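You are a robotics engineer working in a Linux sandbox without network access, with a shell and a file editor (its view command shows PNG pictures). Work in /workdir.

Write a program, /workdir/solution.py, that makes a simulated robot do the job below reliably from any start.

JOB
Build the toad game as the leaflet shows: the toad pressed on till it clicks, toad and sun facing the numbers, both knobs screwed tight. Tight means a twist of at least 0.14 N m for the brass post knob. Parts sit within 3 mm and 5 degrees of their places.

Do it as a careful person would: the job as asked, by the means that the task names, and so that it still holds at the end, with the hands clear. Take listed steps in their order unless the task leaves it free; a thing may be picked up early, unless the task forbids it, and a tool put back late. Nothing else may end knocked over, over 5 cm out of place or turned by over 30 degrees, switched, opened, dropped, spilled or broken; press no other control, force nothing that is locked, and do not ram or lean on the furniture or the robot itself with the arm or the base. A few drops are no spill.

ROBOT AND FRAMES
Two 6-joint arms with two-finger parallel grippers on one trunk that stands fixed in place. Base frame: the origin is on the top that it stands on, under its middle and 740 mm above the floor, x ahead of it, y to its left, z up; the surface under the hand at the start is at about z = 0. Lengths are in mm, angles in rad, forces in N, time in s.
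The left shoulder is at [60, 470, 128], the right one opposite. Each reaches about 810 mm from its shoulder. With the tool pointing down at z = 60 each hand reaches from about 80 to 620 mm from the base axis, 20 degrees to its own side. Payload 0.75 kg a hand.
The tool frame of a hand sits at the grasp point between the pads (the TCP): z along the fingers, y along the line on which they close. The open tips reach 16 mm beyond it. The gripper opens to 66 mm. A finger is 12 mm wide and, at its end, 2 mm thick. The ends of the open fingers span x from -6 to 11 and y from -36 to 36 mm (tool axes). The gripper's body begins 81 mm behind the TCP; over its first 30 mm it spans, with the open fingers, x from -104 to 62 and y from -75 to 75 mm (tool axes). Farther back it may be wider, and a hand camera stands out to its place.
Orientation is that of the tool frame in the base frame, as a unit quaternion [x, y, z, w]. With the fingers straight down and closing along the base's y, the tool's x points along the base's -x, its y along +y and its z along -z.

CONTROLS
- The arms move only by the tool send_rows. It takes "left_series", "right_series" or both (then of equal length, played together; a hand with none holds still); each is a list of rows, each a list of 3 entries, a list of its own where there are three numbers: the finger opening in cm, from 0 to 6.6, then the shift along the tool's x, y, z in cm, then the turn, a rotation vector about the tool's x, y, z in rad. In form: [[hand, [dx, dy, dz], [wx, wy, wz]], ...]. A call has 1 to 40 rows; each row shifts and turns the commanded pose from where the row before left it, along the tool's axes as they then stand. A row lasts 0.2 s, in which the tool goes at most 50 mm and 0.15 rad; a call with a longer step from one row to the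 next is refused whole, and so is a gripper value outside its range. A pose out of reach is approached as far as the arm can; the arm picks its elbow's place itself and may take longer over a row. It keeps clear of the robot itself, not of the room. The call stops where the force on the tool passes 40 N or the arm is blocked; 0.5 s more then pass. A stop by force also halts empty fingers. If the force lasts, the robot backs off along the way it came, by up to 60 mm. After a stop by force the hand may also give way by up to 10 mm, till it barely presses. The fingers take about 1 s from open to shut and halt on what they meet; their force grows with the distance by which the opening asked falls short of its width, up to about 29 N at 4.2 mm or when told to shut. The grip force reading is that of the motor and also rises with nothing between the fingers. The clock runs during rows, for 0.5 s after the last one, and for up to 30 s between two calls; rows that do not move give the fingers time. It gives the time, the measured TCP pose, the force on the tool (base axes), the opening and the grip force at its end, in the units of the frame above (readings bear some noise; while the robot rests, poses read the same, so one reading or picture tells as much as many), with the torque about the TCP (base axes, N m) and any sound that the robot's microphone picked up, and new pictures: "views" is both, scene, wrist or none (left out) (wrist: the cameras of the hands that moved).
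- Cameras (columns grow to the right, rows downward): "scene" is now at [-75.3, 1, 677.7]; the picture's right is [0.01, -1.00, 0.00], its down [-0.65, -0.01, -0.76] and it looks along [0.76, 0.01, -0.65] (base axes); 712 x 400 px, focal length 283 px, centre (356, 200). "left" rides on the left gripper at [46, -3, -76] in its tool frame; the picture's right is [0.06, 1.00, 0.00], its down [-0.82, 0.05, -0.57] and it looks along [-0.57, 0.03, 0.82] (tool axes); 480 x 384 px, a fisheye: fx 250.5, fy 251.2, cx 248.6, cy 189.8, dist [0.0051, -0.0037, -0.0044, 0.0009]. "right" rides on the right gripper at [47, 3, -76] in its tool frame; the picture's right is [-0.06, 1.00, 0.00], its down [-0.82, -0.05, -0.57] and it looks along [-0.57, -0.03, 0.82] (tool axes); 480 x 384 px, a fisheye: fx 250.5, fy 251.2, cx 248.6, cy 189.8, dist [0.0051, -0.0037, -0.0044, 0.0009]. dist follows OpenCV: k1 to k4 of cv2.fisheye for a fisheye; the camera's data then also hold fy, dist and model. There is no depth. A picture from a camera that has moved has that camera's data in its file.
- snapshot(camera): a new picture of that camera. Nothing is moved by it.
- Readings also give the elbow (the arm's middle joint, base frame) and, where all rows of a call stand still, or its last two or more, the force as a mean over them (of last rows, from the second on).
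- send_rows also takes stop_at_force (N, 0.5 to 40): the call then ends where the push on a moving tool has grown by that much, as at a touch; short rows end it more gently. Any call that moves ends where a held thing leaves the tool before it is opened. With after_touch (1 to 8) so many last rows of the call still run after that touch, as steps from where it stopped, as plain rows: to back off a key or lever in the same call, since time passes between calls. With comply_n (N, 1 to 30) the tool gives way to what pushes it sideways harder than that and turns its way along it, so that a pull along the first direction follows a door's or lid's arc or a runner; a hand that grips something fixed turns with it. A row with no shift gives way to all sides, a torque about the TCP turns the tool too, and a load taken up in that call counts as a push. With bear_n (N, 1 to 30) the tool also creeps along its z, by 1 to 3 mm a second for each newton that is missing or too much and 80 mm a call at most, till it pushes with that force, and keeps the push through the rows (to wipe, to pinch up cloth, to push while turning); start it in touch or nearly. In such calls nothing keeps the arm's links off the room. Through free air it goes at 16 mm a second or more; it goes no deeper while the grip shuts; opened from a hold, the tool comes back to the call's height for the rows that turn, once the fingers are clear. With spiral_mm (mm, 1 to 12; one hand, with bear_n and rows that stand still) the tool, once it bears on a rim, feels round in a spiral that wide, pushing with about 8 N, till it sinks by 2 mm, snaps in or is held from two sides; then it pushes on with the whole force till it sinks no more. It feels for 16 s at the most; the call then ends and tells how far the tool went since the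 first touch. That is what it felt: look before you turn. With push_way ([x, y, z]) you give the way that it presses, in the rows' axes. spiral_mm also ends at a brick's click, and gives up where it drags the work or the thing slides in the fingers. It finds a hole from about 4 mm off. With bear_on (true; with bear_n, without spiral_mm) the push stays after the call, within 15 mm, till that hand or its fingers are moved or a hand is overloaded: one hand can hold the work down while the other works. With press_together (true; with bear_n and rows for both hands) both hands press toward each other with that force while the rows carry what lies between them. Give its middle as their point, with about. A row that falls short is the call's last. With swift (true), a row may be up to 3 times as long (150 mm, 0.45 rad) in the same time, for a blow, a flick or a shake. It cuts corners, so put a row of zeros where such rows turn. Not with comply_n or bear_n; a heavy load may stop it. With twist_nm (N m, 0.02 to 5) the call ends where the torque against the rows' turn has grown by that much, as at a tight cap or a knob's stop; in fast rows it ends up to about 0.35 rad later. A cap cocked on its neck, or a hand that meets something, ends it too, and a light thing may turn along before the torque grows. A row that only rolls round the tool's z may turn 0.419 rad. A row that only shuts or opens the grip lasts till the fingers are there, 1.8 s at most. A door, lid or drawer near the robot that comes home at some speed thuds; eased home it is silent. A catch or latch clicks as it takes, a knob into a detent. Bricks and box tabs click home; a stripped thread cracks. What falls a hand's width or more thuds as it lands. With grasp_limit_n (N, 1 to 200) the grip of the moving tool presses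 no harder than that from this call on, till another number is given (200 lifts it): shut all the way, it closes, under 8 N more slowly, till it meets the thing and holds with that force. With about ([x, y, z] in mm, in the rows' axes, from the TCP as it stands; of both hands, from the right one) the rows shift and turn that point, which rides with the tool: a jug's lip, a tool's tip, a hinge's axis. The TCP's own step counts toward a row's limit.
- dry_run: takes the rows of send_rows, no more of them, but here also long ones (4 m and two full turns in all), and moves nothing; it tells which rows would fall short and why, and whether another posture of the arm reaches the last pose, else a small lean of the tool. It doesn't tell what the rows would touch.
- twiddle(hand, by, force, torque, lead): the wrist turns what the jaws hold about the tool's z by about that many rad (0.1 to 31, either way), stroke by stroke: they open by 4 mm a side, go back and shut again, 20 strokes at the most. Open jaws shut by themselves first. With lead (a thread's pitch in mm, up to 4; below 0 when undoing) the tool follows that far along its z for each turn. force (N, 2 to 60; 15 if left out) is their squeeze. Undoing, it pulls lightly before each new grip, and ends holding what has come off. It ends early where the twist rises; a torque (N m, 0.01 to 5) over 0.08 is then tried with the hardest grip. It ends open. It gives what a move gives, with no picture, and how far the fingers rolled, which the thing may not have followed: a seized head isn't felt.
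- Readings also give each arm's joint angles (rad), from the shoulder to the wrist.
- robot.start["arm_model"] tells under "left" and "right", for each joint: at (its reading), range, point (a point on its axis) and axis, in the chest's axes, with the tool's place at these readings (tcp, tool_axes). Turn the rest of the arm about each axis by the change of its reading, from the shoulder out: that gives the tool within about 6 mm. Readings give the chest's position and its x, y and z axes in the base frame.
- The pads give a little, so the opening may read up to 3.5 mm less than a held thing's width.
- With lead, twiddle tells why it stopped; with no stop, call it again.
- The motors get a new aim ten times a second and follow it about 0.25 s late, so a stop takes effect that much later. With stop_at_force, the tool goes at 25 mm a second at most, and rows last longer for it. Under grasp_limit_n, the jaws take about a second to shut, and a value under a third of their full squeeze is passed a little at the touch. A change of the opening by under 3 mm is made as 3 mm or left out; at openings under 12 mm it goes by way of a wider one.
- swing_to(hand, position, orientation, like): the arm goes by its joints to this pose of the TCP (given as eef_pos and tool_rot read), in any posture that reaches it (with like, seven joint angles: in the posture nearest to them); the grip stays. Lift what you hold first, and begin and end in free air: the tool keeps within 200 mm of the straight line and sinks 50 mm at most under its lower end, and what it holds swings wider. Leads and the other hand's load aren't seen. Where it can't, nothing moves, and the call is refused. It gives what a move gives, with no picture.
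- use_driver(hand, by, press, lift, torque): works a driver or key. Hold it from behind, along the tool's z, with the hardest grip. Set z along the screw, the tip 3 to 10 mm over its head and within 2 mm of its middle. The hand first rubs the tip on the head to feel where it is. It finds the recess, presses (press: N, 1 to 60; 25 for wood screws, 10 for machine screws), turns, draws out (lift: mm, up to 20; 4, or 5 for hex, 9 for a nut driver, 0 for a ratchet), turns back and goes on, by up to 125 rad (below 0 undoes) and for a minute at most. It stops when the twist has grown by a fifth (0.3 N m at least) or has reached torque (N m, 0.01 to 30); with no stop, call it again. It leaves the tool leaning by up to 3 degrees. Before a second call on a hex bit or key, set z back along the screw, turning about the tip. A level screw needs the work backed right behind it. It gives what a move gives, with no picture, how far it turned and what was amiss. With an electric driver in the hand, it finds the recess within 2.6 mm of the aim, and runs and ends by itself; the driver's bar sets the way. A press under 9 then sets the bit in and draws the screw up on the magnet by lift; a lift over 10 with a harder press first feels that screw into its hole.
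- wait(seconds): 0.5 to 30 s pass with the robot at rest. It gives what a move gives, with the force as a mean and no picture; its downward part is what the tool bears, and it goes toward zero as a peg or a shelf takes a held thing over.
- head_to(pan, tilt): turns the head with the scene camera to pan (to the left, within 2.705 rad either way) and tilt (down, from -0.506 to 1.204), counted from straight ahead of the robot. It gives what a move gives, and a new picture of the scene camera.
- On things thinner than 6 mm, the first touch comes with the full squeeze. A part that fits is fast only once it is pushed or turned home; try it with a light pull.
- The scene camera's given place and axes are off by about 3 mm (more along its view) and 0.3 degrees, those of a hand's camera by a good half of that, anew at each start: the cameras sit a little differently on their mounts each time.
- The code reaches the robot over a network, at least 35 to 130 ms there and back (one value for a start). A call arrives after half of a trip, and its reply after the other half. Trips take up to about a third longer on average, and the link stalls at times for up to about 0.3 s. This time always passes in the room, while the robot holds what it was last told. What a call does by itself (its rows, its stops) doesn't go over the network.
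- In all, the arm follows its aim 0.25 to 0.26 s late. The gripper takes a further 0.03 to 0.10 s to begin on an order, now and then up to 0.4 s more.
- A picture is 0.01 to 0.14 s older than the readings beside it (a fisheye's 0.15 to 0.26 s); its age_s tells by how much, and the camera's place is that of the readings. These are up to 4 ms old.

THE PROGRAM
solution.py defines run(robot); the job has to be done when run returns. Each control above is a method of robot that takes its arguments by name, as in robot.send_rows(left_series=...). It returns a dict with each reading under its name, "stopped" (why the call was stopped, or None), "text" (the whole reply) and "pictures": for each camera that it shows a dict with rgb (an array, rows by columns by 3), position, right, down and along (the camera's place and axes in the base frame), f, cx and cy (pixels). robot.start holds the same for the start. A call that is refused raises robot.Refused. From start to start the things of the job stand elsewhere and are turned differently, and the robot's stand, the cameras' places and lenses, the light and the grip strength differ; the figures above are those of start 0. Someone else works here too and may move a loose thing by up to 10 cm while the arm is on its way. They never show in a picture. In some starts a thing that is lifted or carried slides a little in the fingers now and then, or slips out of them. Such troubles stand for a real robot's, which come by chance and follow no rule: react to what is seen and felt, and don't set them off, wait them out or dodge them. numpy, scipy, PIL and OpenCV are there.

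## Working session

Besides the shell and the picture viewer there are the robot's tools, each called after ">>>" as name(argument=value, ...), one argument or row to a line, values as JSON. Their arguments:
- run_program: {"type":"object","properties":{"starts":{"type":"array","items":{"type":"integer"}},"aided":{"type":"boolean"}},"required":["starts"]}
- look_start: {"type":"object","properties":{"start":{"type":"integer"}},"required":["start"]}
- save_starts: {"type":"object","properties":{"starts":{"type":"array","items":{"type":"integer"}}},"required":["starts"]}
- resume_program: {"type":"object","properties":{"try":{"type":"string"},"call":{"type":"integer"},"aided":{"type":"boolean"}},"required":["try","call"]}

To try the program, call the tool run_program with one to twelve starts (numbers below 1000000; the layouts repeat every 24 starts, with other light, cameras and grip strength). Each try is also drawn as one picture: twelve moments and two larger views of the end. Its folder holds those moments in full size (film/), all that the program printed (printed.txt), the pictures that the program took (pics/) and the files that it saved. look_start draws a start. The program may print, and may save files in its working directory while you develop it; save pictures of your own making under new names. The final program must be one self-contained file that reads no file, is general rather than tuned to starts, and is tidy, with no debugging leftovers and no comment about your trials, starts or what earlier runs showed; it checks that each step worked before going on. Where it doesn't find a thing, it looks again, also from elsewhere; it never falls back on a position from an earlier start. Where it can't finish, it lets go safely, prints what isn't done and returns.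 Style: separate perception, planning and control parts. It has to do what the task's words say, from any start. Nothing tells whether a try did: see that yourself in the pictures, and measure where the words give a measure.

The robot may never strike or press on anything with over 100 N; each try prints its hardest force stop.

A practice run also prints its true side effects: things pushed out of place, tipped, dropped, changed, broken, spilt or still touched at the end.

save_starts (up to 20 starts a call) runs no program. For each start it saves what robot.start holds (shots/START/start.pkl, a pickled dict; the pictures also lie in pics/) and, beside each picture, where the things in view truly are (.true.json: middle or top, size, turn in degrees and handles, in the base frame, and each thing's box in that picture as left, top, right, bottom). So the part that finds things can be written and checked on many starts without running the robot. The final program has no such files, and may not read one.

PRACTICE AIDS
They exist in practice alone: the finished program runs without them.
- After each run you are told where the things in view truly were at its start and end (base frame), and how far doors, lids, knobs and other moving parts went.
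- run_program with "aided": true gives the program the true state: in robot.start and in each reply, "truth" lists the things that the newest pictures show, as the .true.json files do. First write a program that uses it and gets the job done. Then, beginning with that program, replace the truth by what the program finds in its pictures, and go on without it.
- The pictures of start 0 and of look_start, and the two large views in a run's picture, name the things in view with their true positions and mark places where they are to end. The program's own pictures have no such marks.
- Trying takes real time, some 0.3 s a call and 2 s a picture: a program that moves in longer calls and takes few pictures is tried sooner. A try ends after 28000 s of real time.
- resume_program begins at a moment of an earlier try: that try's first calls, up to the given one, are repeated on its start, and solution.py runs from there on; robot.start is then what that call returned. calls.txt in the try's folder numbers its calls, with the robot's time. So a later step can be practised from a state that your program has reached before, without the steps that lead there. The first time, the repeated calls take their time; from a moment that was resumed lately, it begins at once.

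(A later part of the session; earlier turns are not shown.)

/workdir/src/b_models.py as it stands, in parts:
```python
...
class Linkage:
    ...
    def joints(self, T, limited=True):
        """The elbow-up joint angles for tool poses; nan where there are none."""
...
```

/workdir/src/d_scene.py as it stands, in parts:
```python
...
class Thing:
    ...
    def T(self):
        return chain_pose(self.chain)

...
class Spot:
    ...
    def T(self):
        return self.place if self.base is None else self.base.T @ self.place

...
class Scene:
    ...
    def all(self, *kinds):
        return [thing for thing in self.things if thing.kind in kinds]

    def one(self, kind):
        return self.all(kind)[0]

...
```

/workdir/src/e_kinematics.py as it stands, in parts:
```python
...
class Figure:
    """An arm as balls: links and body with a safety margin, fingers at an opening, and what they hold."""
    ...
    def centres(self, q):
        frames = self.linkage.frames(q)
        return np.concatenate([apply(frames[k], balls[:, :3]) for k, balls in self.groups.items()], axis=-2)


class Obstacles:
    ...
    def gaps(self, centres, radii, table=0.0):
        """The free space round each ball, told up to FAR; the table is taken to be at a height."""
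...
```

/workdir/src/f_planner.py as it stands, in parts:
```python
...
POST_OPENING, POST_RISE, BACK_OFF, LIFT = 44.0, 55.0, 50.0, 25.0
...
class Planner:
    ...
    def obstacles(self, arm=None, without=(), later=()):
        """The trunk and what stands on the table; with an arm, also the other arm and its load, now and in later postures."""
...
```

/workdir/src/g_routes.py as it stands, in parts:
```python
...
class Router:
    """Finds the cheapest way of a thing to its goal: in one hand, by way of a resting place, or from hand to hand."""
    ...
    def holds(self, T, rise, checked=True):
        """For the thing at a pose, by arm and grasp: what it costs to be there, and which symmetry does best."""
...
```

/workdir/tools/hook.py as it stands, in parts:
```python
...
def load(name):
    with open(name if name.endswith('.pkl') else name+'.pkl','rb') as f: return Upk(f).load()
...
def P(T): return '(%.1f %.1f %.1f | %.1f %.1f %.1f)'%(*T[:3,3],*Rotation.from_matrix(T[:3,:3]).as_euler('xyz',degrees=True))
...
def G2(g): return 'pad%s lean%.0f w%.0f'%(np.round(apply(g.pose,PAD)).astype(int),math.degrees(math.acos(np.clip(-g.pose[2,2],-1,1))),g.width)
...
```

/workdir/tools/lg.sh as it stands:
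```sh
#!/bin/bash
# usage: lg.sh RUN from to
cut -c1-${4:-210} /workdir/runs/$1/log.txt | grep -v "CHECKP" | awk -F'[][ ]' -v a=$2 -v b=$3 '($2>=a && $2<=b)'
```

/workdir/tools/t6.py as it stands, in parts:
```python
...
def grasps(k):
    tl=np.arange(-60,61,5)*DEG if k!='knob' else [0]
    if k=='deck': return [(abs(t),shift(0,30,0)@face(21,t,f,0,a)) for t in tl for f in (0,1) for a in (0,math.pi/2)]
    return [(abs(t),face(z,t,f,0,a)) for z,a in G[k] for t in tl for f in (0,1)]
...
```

```bash
cd /workdir; tools/lg.sh 058_start231 1090 1300 200 | grep -v "slow swing"
```

```text
[1092 1600 1980] table [('cabinet', 0.95), ('deck tray', 0.96), ('leaflet', 0.8), ('board tray', 0.93)]
[1092 1600 1980] ROUTE knob right fit 2.7 pad[-3  2 12] lean0 w25 (330.1 -74.2 106.0 | -0.0 0.0 30.9) None
[1096 1607 1987] sight knob True [0.77 0.92] (582.7 -353.0 7.3 | -1.2 0.7 -0.1) 
[1099 1610 1991] sight knob True [0.82 0.92] (583.0 -353.4 5.7 | -2.3 -1.9 0.4) 
[1103 1614 1995] settle miss right 1.8 [0.9 0.7 1.3] [-0.2  0.6  3. ] q [ 0.24  0.72  1.14 -0.05  1.25  0.77] dq [-0. -1. -2.  3. -1.  0.] bias [-2.  2. -2.  4.  4. -7.]
[1104 1615 1996] fingers 0 [24.1]
[1107 1618 2001] sight knob True [0.81 0.92] (583.1 -352.4 23.6 | -1.2 0.0 0.2) 
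[1107 1618 2002] ROUTE knob right fit 0.5 pad[-3  2 14] lean2 w24 (330.1 -74.2 106.0 | -0.0 0.0 75.9) None
[1111 1624 2016] sight knob True [0.78 0.89] (330.9 -77.3 135.0 | 1.9 2.1 75.7) 
[1118 1642 2048] in hand (0.76 -0.02 -1.23 | 0.72 2.74 -0.30)
[1118 1642 2048] sight knob True [0.76 0.9 ] (329.2 -76.9 135.3 | 4.3 2.3 75.4) 
[1118 1642 2049] observed 3 x -3.3..-2.9 y -2.1..-1.4 z 29.3..29.3 (-0.27 -0.37 1.78 | -3.80 3.20 0.39) [0.85 0.77]
[1124 1651 2065] watch x 0.0..0.0 y 0.0..0.0 z 14.9..14.9 | x -0.2..-0.2 y -0.2..-0.0 z 16.7..16.7 [0.75 0.89]
[1129 1659 2079] lowered (0.27 0.22 -2.92 | 0.04 -0.49 0.39) [1.4 1.7 4.5]
[1133 1661 2086] watch x -0.2..-0.2 y 0.4..0.5 z 7.9..7.9 | x -0.4..-0.2 y -0.2..-0.0 z 7.9..7.9 [0.71 0.88]
[1137 1665 2097] lowered (0.16 -0.49 -4.85 | -0.11 -0.95 0.38) [-4.  -6.9  2.3]
[1137 1665 2097] INSERTED knob x -0.4..-0.3 y -0.2..-0.1 z 7.9..7.9
[1137 1665 2097] room [2.8 2.4]
[1139 1667 2104] PULL 0 z 7.9 relaxed 8.1 pulled 10.4 [ 0.3 -0.5 -4.1] opening 24.1
[1140 1668 2107]    back x -1.0..-1.0 y 0.2..0.2 z 8.1..8.1 [-5.7 -7.4  0.7]
[1145 1672 2118] watch x -1.3..-1.3 y 0.4..0.5 z 7.9..7.9 | x 0.2..0.3 y -0.5..-0.4 z 6.7..6.7 [0.79 0.95]
[1145 1672 2118]   true knob [336.0, -72.0, 121.0] 136.0 0 [112.0, 131.0] believed (328.5 -73.8 112.7 | -1.0 0.5 52.9) [328. -74. 122.]
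[1145 1672 2118]   true knob [331.0, 177.0, 115.0] 126.0 0 [106.0, 125.0] believed (324.9 175.3 106.0 | 0.0 0.0 90.7) [325. 175. 115.]
[1147 1674 2127] PULL 0.4 z 6.7 relaxed 6.8 pulled 6.9 [ -1.3  -0.1 -11.9] opening 24.1
[1148 1676 2131]    back x -1.7..-1.5 y 0.3..0.4 z 6.5..6.5 [-4.2 -5.5  9.9]
[1153 1679 2142] watch x -1.3..-1.2 y -0.1..-0.1 z 6.6..6.6 | x 0.1..0.2 y -0.4..-0.3 z 6.6..6.6 [0.79 0.95]
[1153 1679 2142]   true knob [335.0, -73.0, 121.0] 114.0 0 [112.0, 131.0] believed (328.0 -74.5 112.6 | -1.4 0.0 30.2) [328. -74. 122.]
[1153 1679 2142]   true knob [330.0, 176.0, 115.0] 126.0 0 [106.0, 125.0] believed (324.6 174.6 106.0 | 0.0 -0.0 90.7) [325. 175. 115.]
[1155 1682 2149] PULL 0.8 z 6.6 relaxed 6.8 pulled 9.3 [ -2.   -3.3 -14.1] opening 24.1
[1156 1683 2152]    back x -1.1..-0.8 y -0.4..-0.3 z 6.8..6.8 [-6.6 -9.8  6.7]
[1161 1687 2165] watch x -1.2..-1.0 y -0.9..-0.8 z 6.6..6.6 | x 0.0..0.1 y -0.3..-0.2 z 6.2..6.2 [0.83 0.97]
[1161 1687 2165]   true knob [335.0, -74.0, 121.0] 91.0 0 [112.0, 131.0] believed (327.6 -75.2 112.2 | -1.0 -0.7 6.9) [327. -75. 121.]
[1161 1687 2165]   true knob [330.0, 175.0, 115.0] 126.0 0 [106.0, 125.0] believed (324.3 173.9 106.0 | -0.0 -0.0 90.7) [324. 174. 115.]
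[1163 1691 2183] PULL 1.2 z 6.2 relaxed 6.1 pulled 7.4 [ -1.8  -1.9 -13.2] opening 24.1
[1164 1692 2188]    back x -1.4..-1.2 y 0.4..0.5 z 6.3..6.3 [ -9.4 -13.2   4. ]
[1169 1696 2202] watch x -1.5..-1.3 y -0.2..-0.1 z 6.2..6.2 | x 0.1..0.2 y -0.4..-0.4 z 6.2..6.2 [0.79 0.9 ]
[1169 1696 2202]   true knob [334.0, -75.0, 121.0] 68.0 0 [112.0, 130.0] believed (327.5 -76.1 112.2 | -0.6 -0.2 -15.7) [327. -76. 122.]
[1169 1696 2202]   true knob [329.0, 174.0, 115.0] 126.0 0 [106.0, 125.0] believed (324.1 173.0 106.0 | -0.0 -0.0 90.7) [324. 173. 115.]
[1171 1698 2212] PULL 1.6 z 6.2 relaxed 6.4 pulled 6.7 [ -1.4  -1.6 -13.6] opening 24.1
[1172 1700 2216]    back x -1.2..-1.1 y -0.2..-0.2 z 6.2..6.2 [-11.4 -20.    1.7]
[1177 1703 2227] watch x -1.6..-1.5 y -0.7..-0.6 z 5.8..5.8 | x 0.2..0.4 y -0.4..-0.3 z 6.8..6.8 [0.8  0.97]
[1177 1703 2227]   true knob [334.0, -76.0, 121.0] 45.0 0 [112.0, 130.0] believed (327.0 -76.9 112.8 | -1.1 0.1 -38.9) [327. -77. 122.]
[1177 1703 2227]   true knob [328.0, 173.0, 115.0] 126.0 0 [106.0, 125.0] believed (323.8 172.1 106.0 | -0.0 -0.0 90.7) [324. 172. 115.]
[1179 1706 2234] PULL 2.0 z 6.8 relaxed 7.0 pulled 8.7 [ -2.2  -2.9 -13.6] opening 24.3
[1180 1707 2237]    back x 1.1..1.2 y -0.5..-0.4 z 7.1..7.1 [-5.7 -9.5  6. ]
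[1185 1710 2246] watch x 0.5..0.5 y -1.5..-1.4 z 6.9..6.9 | x 0.4..0.5 y -0.4..-0.3 z 6.3..6.3 [0.78 0.93]
[1185 1710 2246]   true knob [334.0, -75.0, 121.0] 22.0 0 [112.0, 130.0] believed (327.2 -76.9 112.3 | -0.6 0.3 -61.3) [327. -77. 122.]
[1185 1710 2246]   true knob [329.0, 174.0, 115.0] 126.0 0 [106.0, 125.0] believed (323.9 171.9 106.0 | -0.0 -0.0 90.7) [324. 172. 115.]
[1187 1713 2253] PULL 2.4 z 6.3 relaxed 6.5 pulled 8.6 [ -3.2  -3.3 -13.6] opening 24.3
[1188 1714 2256]    back x -0.9..-0.8 y -0.4..-0.2 z 6.1..6.1 [ -9.  -12.5   4.2]
```

```bash
cd /workdir; cat src/e_kinematics.py | sed -n 1,200p | head -110; cat tools/mv.py; cat > /tmp/k1.py <<'E'
exec(open('/workdir/tools/mv.py').read())
J=load('/workdir/runs/057_start231/c1159'); sc=J.scene
k=[t for t in sc.all('knob') if not t.link.pinned][0]; print(P(k.T),k.T[:3,2],k.middle, P(sc.one('cabinet').T),P(sc.one('deck tray').T))
R=Router(J.planner,k,sc.one('cabinet').T@J.open_places['knob'][0],12)
s,sy=R.holds(k.T,LIFT); print(np.round(s,1)); s0,_=R.holds(k.T,LIFT,False); print(np.round(s0,1))
for g in R.grasps: print(G2(g),g.gape,end='; ')
E
python3 /tmp/k1.py
```

```text
# =============================================================================
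# PLANNING: kinematics, clearance and paths
# =============================================================================
def balls_along(start, end, radius):
    count = math.ceil(norm(np.subtract(end, start)) / (1.1 * radius)) + 1
    return [(*centre, radius) for centre in np.linspace(start, end, count)]


UPPER_BALLS = np.array(balls_along((0, 0, 70), (0, 0, 260), 25) + balls_along((10, 0, 295), UPPER_ARM, 38))
FOREARM_BALLS = np.array(balls_along((0, 0, 30), (0, 0, 60), 38) + balls_along((0, 0, 90), (0, 0, 180), 25)
                         + balls_along((0, 0, 210), (0, 0, 300), 38))
BODY_BALLS = np.array(balls_along((0, 0, -170), (0, 0, -130), 38) + balls_along((3, -52, -97), (3, 52, -97), 29)
                      + [(-78, 0, -126, 34), (-48, 0, -126, 22), (50, 0, -79, 17), (32, 0, -82, 13)])
FINGER_BALLS = np.array([(x, 0.1 * (14 - z) + radius, z, radius) for z, xs, radius in (
    (14, (-2.5, 1.2, 4.8, 8.5), 1.8), (10, (-3.5, 0.7, 4.8, 9), 2.0), (5, (-3.5, 0.7, 4.8, 9), 2.5), (-1, (-4.5, 2.2, 9), 3.4),
    (-8, (-5.5, 2, 9.5), 4.4), (-16, (-7.5, 1.2, 10), 5.6), (-26, (-9.5, 0.5, 10.5), 7.0), (-38, (-12, 0, 12), 8.7),
    (-52, (-15, 1, 17), 10.5), (-68, (-9, 9), 11.5)) for x in xs])


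def finger_balls(opening):
    return np.vstack([(FINGER_BALLS + (0, opening / 2, 0, 0)) * (1, side, 1, 1) for side in SIGNS])


@functools.cache
def shape_balls(shape):
    """Points of a shape's skin and edges, far enough apart to be few."""
    points = np.vstack([shape.corners, shape.point, shape.skin])
    _, first = np.unique(np.round(points / max(7.0, shape.radius / 7)), axis=0, return_index=True)
    return np.c_[points[first], np.zeros(len(first))]


class Figure:
    """An arm as balls: links and body with a safety margin, fingers at an opening, and what they hold."""
    LINK_MARGIN, BODY_MARGIN = 8.0, 3.0

    def __init__(self, linkage, opening, load=None, grip=None):
        self.linkage = linkage
        hand = [BODY_BALLS + (0, 0, 0, self.BODY_MARGIN), finger_balls(opening)]
        if load is not None:
            balls = shape_balls(load)
            hand.append(np.c_[apply(grip, balls[:, :3]), balls[:, 3]])
        margin = (0, 0, 0, self.LINK_MARGIN)
        self.groups = {1: UPPER_BALLS + margin, 2: FOREARM_BALLS + margin, 6: np.vstack(hand)}
        self.radii = np.concatenate([balls[:, 3] for balls in self.groups.values()])

    def centres(self, q):
        frames = self.linkage.frames(q)
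        return np.concatenate([apply(frames[k], balls[:, :3]) for k, balls in self.groups.items()], axis=-2)


class Obstacles:
    """The table, shapes at poses as their boxes, and balls."""
    FAR = 40.0

    def __init__(self, placed, balls=None):
        self.groups = [(inv(T), shape, inv(shape.box_poses)) for shape, T in placed]
        self.balls = balls

    def gaps(self, centres, radii, table=0.0):
        """The free space round each ball, told up to FAR; the table is taken to be at a height."""
        points, radii = centres.reshape(-1, 3), np.broadcast_to(radii, centres.shape[:-1]).ravel()
        gaps = np.minimum(points[:, 2] - table - radii, self.FAR)
        for back, shape, box_backs in self.groups:
            local = apply(back, points)
            outside = np.maximum(np.maximum(shape.low - local, local - shape.high), 0)
            near = np.flatnonzero(np.linalg.norm(outside, axis=1) - radii < gaps)
            if len(near):
                beyond = np.abs(apply(box_backs, local[near])) - shape.box_halves[:, None]
                distance = np.linalg.norm(np.maximum(beyond, 0), axis=2) + np.minimum(beyond.max(2), 0)
                gaps[near] = np.minimum(gaps[near], distance.min(0) - radii[near])
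        if self.balls is not None:
            gaps = np.minimum(gaps, (cdist(points, self.balls[:, :3]) - self.balls[:, 3]).min(1) - radii)
        return gaps.reshape(centres.shape[:-1])

    def floor(self, points):
        """The height of the highest surface over or under each point."""
        heights = np.zeros(len(points))
        for back, shape, _ in self.groups:
            tops, down = apply(back, np.c_[points[:, :2], np.full(len(points), 400.0)]), -back[None, :3, 2]
            for solid in shape.solids:
                near = np.flatnonzero(np.linalg.norm(np.cross(tops - solid.centre, down), axis=1) < solid.radius)
                enter, leave = solid.crossing(tops[near], down)
                local, met = tops[near] + enter[:, None] * down, enter < leave
                for x, y, radius, _, _ in shape.holes:
                    met &= np.hypot(local[:, 0] - x, local[:, 1] - y) > radius
                heights[near[met]] = np.maximum(heights[near[met]], 400 - enter[met])
        return heights

    def clearance(self, figure, qs):
        """The least free space round the figure in each posture; -inf for one that is nan or has the wrist over the shoulder."""
        qs = np.atleast_2d(qs)
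        least = np.full(len(qs), -np.inf)
        valid = np.flatnonzero(np.isfinite(qs).all(1) & (Linkage.outreach(qs) > 70))
        for k in range(0, len(valid), 64):
            batch = valid[k:k + 64]
            least[batch] = self.gaps(figure.centres(qs[batch]), figure.radii).min(1)
        return least


def joint_distance(a, b):
    """About how far the arm's farthest point travels between two postures."""
    return np.linalg.norm((a - b) * JOINT_WEIGHT, axis=-1)


def joint_line(a, b, spacing=10.0):
    return np.linspace(a, b, math.ceil(joint_distance(a, b) / spacing) + 2)


def plan_path(figure, obstacles, start, goal, margin=16.0, rounds=400):
    """Postures from start to goal between which straight joint moves are free; None if none are found.
import glob
for _f in sorted(glob.glob('/workdir/src/*.py'))+['/workdir/tools/hook.py']: exec(compile(open(_f).read(),_f,'exec'))
def tool_of(st,h): return pose(Rotation.from_quat(st[h+'_tool_rot']).as_matrix(),st[h+'_eef_pos'])
def onplane(pic,T,px,axis,val):
    r=pic.rays(px)@T[:3,:3].T; t=(val-T[axis,3])/r[...,axis]; return T[:3,3]+t[...,None]*r
def gridded(pic,s=2,roi=None,gamma=0.5,step=20):
    x0,y0,w,h=roi or (0,0,pic.width,pic.height)
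    im=(255*(pic.rgb[y0:y0+h,x0:x0+w,::-1]/255.)**gamma).astype(np.uint8); im=cv2.resize(im,None,fx=s,fy=s,interpolation=cv2.INTER_CUBIC)
    for x in range(-(-x0//step)*step,x0+w,step):
        cv2.putText(im,str(x),(int((x-x0+.5)*s)-10,10),0,0.33,(0,255,255),1)
        for y in range(-(-y0//step)*step,y0+h,step): cv2.circle(im,(int((x-x0+.5)*s),int((y-y0+.5)*s)),1,(0,0,255),-1)
    for y in range(-(-y0//step)*step,y0+h,step): cv2.putText(im,str(y),(0,int((y-y0+.5)*s)+4),0,0.33,(0,255,255),1)
    return im
def rectify(v,T,a,b,axes='xz',at=0.0,s=4,gamma=.7,step=10):
    A,B=np.meshgrid(np.arange(a[0],a[1],1/s),np.arange(b[1],b[0],-1/s)); Q=np.full(A.shape+(3,),float(at)); Q[...,'xyz'.index(axes[0])]=A; Q[...,'xyz'.index(axes[1])]=B
    im=cv2.remap(v.picture.rgb[:,:,::-1].copy(),v.pixels(apply(T,Q)).astype(np.float32),None,cv2.INTER_CUBIC); im=(255*(im/255.)**gamma).astype(np.uint8)
    for x in range(int(np.ceil(a[0]/step))*step,a[1],step):
        for y in range(int(np.ceil(b[0]/step))*step,b[1],step): cv2.circle(im,(int((x-a[0])*s),int((b[1]-y)*s)),2 if x%(5*step)==0 and y%(5*step)==0 else 1,(255,0,0) if x==0 or y==0 else (0,255,0),-1)
    return im
def zoom(v,thing,size=110,s=3,gamma=.75,lines=True,items=None):
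    u=v.pixels(thing.middle if hasattr(thing,'middle') else thing)
    return draw(v,s,gamma,(u[0]-size/2,u[1]-size/2,size,size),(items or [thing]) if lines else [])
def truth_poses(things):
    out=[]
    for t in things:
        k=KN.get(t['name']) or ('board tray' if t['centre'][1]>0 else 'deck tray'); sh=SHAPES[k]; c=t['centre']
        T=flat(c[0],c[1],t['yaw']*DEG,t['foot_top_z'][0])@shift(-sh.centre[0],-sh.centre[1])
        out.append((k,T,t['tilt']))
    return out
def layout(s):
    th={}
    for n in (s%24,s%24+24):
      for f in glob.glob(f'/workdir/shots/{n}/pics/000_*.true.json'):
        for t in json.load(open(f))['things']:
            if not any(k[0]==t['name'] and norm(np.subtract(k[1],t['centre']))<4 for k in th): th[(t['name'],tuple(t['centre']))]=t
    out=truth_poses(th.values()); ks=[o[0] for o in out]; get=lambda k:[o[1] for o in out if o[0]==k][0]
    if 'board tray' not in ks: out.append(('board tray',get('sun board')@shift(0,-122,-5),0))
    if 'deck tray' not in ks: out.append(('deck tray',get('deck')@shift(0,-50,-23),0))
    if 'leaflet' not in ks: out.append(('leaflet',flat(200,0,90*DEG),0))
    return out
class Fake:
    Refused=Exception
    def __init__(s,n): s.start=pickle.load(open(f'/workdir/shots/{n}/start.pkl','rb'))
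    def snapshot(s,camera): return s.start
def bundle(pairs,free,build,Pm,names,spreads,sd=2.0):
    from scipy.spatial import cKDTree
    col={l:6*k for k,l in enumerate(free)}; n=6*len(free); N=n+len(names); P0=dict(Pm)
    stiff=np.concatenate([np.r_[np.broadcast_to(mm,3),np.broadcast_to(dg,3)*DEG] for mm,dg in free.values()])**-2.0
    for sp in spreads:
        sh=build(Pm); Dp=[]
        for k in names:
            Q=dict(Pm); Q[k]+=0.01; s2=build(Q); d,j=cKDTree(s2.point).query(sh.point); dd=(s2.point[j]-sh.point)/0.01; dd[d>0.05]=0; Dp.append(dd)
        Dp=np.array(Dp); H=np.diag(np.r_[stiff,np.full(len(names),sd**-2)]); g=np.r_[stiff*np.concatenate([step_between(l.T,l.home) for l in free]),[(P0[k]-Pm[k])/sd**2 for k in names]]; ee=[]
        for v,it,tag in pairs:
            if tag: it.shape=sh
        for v,it,tag in pairs:
            m=EdgeMatch(v,it)
            if not len(m.points): continue
            m.seek(math.ceil(2.5*sp)); miss,share,local=m.residuals(sp); cam=v.T
            pull=np.einsum('ni,nij->nj',m.normal,v.picture.slopes(local))@cam[:3,:3].T
            Jm=np.zeros((len(miss),N)); link_slopes(it.chain,1,apply(cam,local),pull,col,Jm); link_slopes(v.chain,-1,apply(cam,local),pull,col,Jm)
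            if tag: Jm[:,n:]=np.einsum('knj,nj->nk',Dp[:,m.index],pull@it.T[:3,:3]); ee.append(support([m]))
            W=Jm.T*(share*m.extent/(10*sp**2)); H+=W@Jm; g+=W@miss
        C=np.linalg.inv(H); st=C@g
        for l,k in col.items(): l.T=l.T@step_pose(st[k:k+6])
        for k,d in zip(names,st[n:]): Pm[k]+=float(d)
    sh=build(Pm)
    for v,it,tag in pairs:
        if tag: it.shape=sh
    print('support %.2f'%np.mean(ee),' '.join('%s=%.2f(%.2f)'%(k,Pm[k],s) for k,s in zip(names,np.sqrt(np.diag(C)[n:]))))
(398.7 -110.4 12.9 | 127.2 80.7 -128.1) [-0.26  0.96 -0.1 ] [ 396.32 -101.48   11.95] (428.8 52.1 -0.0 | -0.0 0.0 91.1) (513.5 -253.6 -0.0 | 0.0 -0.0 89.9)
[[inf inf inf inf inf inf inf inf inf inf inf inf inf inf inf inf inf inf inf inf inf inf inf inf inf inf inf inf inf inf inf inf inf inf inf inf inf inf inf inf inf inf inf inf inf inf inf inf inf
  inf inf inf inf inf inf inf inf inf inf]
 [inf inf inf inf inf inf inf inf inf inf inf inf inf inf inf inf inf inf inf inf inf inf inf inf inf inf inf inf inf inf inf inf inf inf inf inf inf inf inf inf inf inf inf inf inf inf inf inf inf
  inf inf inf inf inf inf inf inf inf inf]]
[[1.  1.3 1.4 inf inf inf inf inf 1.4 1.3 1.  1.  1.2 1.4 inf inf inf inf inf 1.4 1.2 1.  1.  1.2 1.4 inf inf inf inf inf 1.4 1.2 1.  1.  1.2 1.4 inf inf inf inf inf 1.4 1.2 1.  1.  inf inf inf inf
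  inf inf inf 1.2 inf inf inf inf inf inf]
 [1.4 3.1 inf inf inf inf inf inf inf inf 2.1 1.4 3.2 inf inf inf inf inf inf inf inf 2.2 1.5 3.4 inf inf inf inf inf inf inf inf 2.3 1.5 3.5 inf inf inf inf inf inf inf inf 2.4 1.  0.2 0.2 0.9 inf
  0.9 0.2 0.2 0.9 0.2 0.2 0.2 0.2 0.2 0.2]]
pad[-2  0  7] lean50 w25 41.4; pad[-2  0  8] lean40 w25 41.4; pad[-3  0  8] lean30 w25 41.4; pad[-3  0  8] lean20 w25 41.4; pad[-3  0  9] lean10 w25 41.4; pad[-3  0 10] lean0 w25 41.4; pad[-3  0 10] lean10 w25 41.4; pad[-3  0 11] lean20 w25 41.4; pad[-3  0 11] lean30 w25 41.4; pad[-2  0 11] lean40 w25 41.4; pad[-2  0 12] lean50 w25 41.4; pad[-2  0  9] lean50 w25 41.4; pad[-2  0 10] lean40 w25 41.4; pad[-3  0 10] lean30 w25 41.4; pad[-3  0 10] lean20 w25 41.4; pad[-3  0 11] lean10 w25 41.4; pad[-3  0 12] lean0 w25 41.4; pad[-3  0 12] lean10 w25 41.4; pad[-3  0 13] lean20 w25 41.4; pad[-3  0 13] lean30 w25 41.4; pad[-2  0 13] lean40 w25 41.4; pad[-2  0 14] lean50 w25 41.4; pad[-2  0 11] lean50 w25 34.4; pad[-2  0 12] lean40 w25 34.4; pad[-3  0 12] lean30 w25 34.4; pad[-3  0 12] lean20 w25 34.4; pad[-3  0 13] lean10 w25 34.4; pad[-3  0 14] lean0 w25 34.4; pad[-3  0 14] lean10 w25 34.4; pad[-3  0 15] lean20 w25 34.4; pad[-3  0 15] lean30 w25 34.4; pad[-2  0 15] lean40 w25 34.4; pad[-2  0 16] lean50 w25 34.4; pad[-2  0 13] lean50 w25 34.4; pad[-2  0 13] lean40 w25 34.4; pad[-3  0 14] lean30 w25 34.4; pad[-3  0 14] lean20 w25 34.4; pad[-3  0 14] lean10 w25 34.4; pad[-3  0 15] lean0 w25 34.4; pad[-3  0 16] lean10 w25 34.4; pad[-3  0 16] lean20 w25 34.4; pad[-3  0 16] lean30 w25 34.4; pad[-2  0 17] lean40 w25 34.4; pad[-2  0 17] lean50 w25 34.4; pad[0 0 5] lean60 w25 41.4; pad[0 0 5] lean90 w25 41.4; pad[0 0 5] lean120 w25 41.4; pad[0 0 5] lean150 w25 41.4; pad[0 0 5] lean180 w25 41.4; pad[0 0 5] lean150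 w25 41.4; pad[0 0 5] lean120 w25 41.4; pad[0 0 5] lean90 w25 41.4; pad[0 0 5] lean60 w25 41.4; pad[0 0 9] lean90 w19 34.7; pad[0 0 9] lean90 w19 34.7; pad[0 0 9] lean90 w19 34.7; pad[0 0 9] lean90 w19 34.7; pad[0 0 9] lean90 w19 34.7; pad[0 0 9] lean90 w19 34.7; 
```

```bash
cd /workdir; cat >> /tmp/k1.py <<'E'
print()
arm=J.station.arms[1]
for gi in (45,46,47,50,51,49):
  g=R.grasps[gi]
  for si,Sy in enumerate(R.symmetries):
    T=k.T@Sy@g.pose
    if T[2,2]>-0.4 or abs(T[2,1])>0.4: continue
    q=arm.linkage.joints(T)
    if not np.isfinite(q).all(): print(gi,si,'no ik',np.round(T[:3,2],2),np.round(T[:3,0],2),np.round(arm.linkage.joints(T,False),2)); continue
    f=Figure(arm.linkage,g.gape); c=f.centres(q); gp=R.obstacles.gaps(c,f.radii); j=gp.argmin()
    print(gi,si,np.round(T[:3,2],2),np.round(T[:3,0],2),'gap %.1f'%gp[j],np.round(c[j]),f.radii[j])
E
python3 /tmp/k1.py | tail -n +10
```

```text
pad[-2  0  7] lean50 w25 41.4; pad[-2  0  8] lean40 w25 41.4; pad[-3  0  8] lean30 w25 41.4; pad[-3  0  8] lean20 w25 41.4; pad[-3  0  9] lean10 w25 41.4; pad[-3  0 10] lean0 w25 41.4; pad[-3  0 10] lean10 w25 41.4; pad[-3  0 11] lean20 w25 41.4; pad[-3  0 11] lean30 w25 41.4; pad[-2  0 11] lean40 w25 41.4; pad[-2  0 12] lean50 w25 41.4; pad[-2  0  9] lean50 w25 41.4; pad[-2  0 10] lean40 w25 41.4; pad[-3  0 10] lean30 w25 41.4; pad[-3  0 10] lean20 w25 41.4; pad[-3  0 11] lean10 w25 41.4; pad[-3  0 12] lean0 w25 41.4; pad[-3  0 12] lean10 w25 41.4; pad[-3  0 13] lean20 w25 41.4; pad[-3  0 13] lean30 w25 41.4; pad[-2  0 13] lean40 w25 41.4; pad[-2  0 14] lean50 w25 41.4; pad[-2  0 11] lean50 w25 34.4; pad[-2  0 12] lean40 w25 34.4; pad[-3  0 12] lean30 w25 34.4; pad[-3  0 12] lean20 w25 34.4; pad[-3  0 13] lean10 w25 34.4; pad[-3  0 14] lean0 w25 34.4; pad[-3  0 14] lean10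 w25 34.4; pad[-3  0 15] lean20 w25 34.4; pad[-3  0 15] lean30 w25 34.4; pad[-2  0 15] lean40 w25 34.4; pad[-2  0 16] lean50 w25 34.4; pad[-2  0 13] lean50 w25 34.4; pad[-2  0 13] lean40 w25 34.4; pad[-3  0 14] lean30 w25 34.4; pad[-3  0 14] lean20 w25 34.4; pad[-3  0 14] lean10 w25 34.4; pad[-3  0 15] lean0 w25 34.4; pad[-3  0 16] lean10 w25 34.4; pad[-3  0 16] lean20 w25 34.4; pad[-3  0 16] lean30 w25 34.4; pad[-2  0 17] lean40 w25 34.4; pad[-2  0 17] lean50 w25 34.4; pad[0 0 5] lean60 w25 41.4; pad[0 0 5] lean90 w25 41.4; pad[0 0 5] lean120 w25 41.4; pad[0 0 5] lean150 w25 41.4; pad[0 0 5] lean180 w25 41.4; pad[0 0 5] lean150 w25 41.4; pad[0 0 5] lean120 w25 41.4; pad[0 0 5] lean90 w25 41.4; pad[0 0 5] lean60 w25 41.4; pad[0 0 9] lean90 w19 34.7; pad[0 0 9] lean90 w19 34.7; pad[0 0 9] lean90 w19 34.7; pad[0 0 9] lean90 w19 34.7; pad[0 0 9] lean90 w19 34.7; pad[0 0 9] lean90 w19 34.7; 
45 10 [ 0.39  0.01 -0.92] [-0.26  0.96 -0.1 ] gap -13.8 [351. -61.  88.] 20.0
45 11 [ 0.15 -0.06 -0.99] [-0.26  0.96 -0.1 ] gap -19.1 [431. -85. 123.] 32.0
45 12 [-0.1  -0.13 -0.99] [-0.26  0.96 -0.1 ] gap -24.9 [458. -79. 109.] 32.0
45 13 [-0.35 -0.19 -0.92] [-0.26  0.96 -0.1 ] gap -28.6 [481. -75.  89.] 32.0
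46 10 [ 0.21  0.49 -0.84] [-0.42  0.83  0.37] gap -5.2 [ 381. -113.   -3.] 1.8
46 11 [ 0.    0.43 -0.9 ] [-0.3   0.86  0.41] gap -1.3 [ 375. -123.   14.] 3.4
46 12 [-0.22  0.37 -0.9 ] [-0.17  0.9   0.41] gap -0.0 [ 419. -103.    2.] 1.8
46 13 [-0.43  0.32 -0.85] [-0.05  0.93  0.38] gap -5.1 [ 415. -104.   -3.] 1.8
47 10 [-0.03  0.84 -0.54] [-0.47  0.47  0.75] gap -17.2 [ 439. -256.   25.] 37.0
47 11 [-0.15  0.8  -0.58] [-0.26  0.53  0.81] gap -17.4 [ 438. -256.   25.] 37.0
47 12 [-0.27  0.77 -0.58] [-0.04  0.59  0.81] gap -17.4 [ 438. -256.   25.] 37.0
47 13 [-0.4   0.74 -0.54] [0.17 0.64 0.75] gap -17.2 [ 437. -257.   25.] 37.0
50 0 [-0.22  0.37 -0.9 ] [ 0.17 -0.9  -0.41] gap -0.0 [ 419. -103.    2.] 1.8
50 1 [-0.43  0.32 -0.85] [ 0.05 -0.93 -0.38] gap -5.1 [ 415. -104.   -3.] 1.8
50 22 [ 0.21  0.49 -0.84] [ 0.42 -0.83 -0.37] gap -5.2 [ 381. -113.   -3.] 1.8
50 23 [ 0.    0.43 -0.9 ] [ 0.3  -0.86 -0.41] gap -0.2 [ 375. -122.   15.] 3.4
51 0 [-0.1  -0.13 -0.99] [ 0.26 -0.96  0.1 ] gap -24.9 [458. -79. 109.] 32.0
51 1 [-0.35 -0.19 -0.92] [ 0.26 -0.96  0.1 ] gap -28.6 [481. -75.  89.] 32.0
51 22 [ 0.39  0.01 -0.92] [ 0.26 -0.96  0.1 ] gap -28.4 [324. -29. 128.] 37.0
51 23 [ 0.15 -0.06 -0.99] [ 0.26 -0.96  0.1 ] gap -19.1 [431. -85. 123.] 32.0
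49 0 [-0.27  0.77 -0.58] [ 0.04 -0.59 -0.81] gap -6.7 [ 423. -200.   25.] 20.0
49 1 [-0.4   0.74 -0.54] [-0.17 -0.64 -0.75] gap -6.6 [ 424. -200.   25.] 20.0
49 22 [-0.03  0.84 -0.54] [ 0.47 -0.47 -0.75] gap -7.1 [ 422. -201.   25.] 20.0
49 23 [-0.15  0.8  -0.58] [ 0.26 -0.53 -0.81] gap -6.9 [ 423. -200.   25.] 20.0
```

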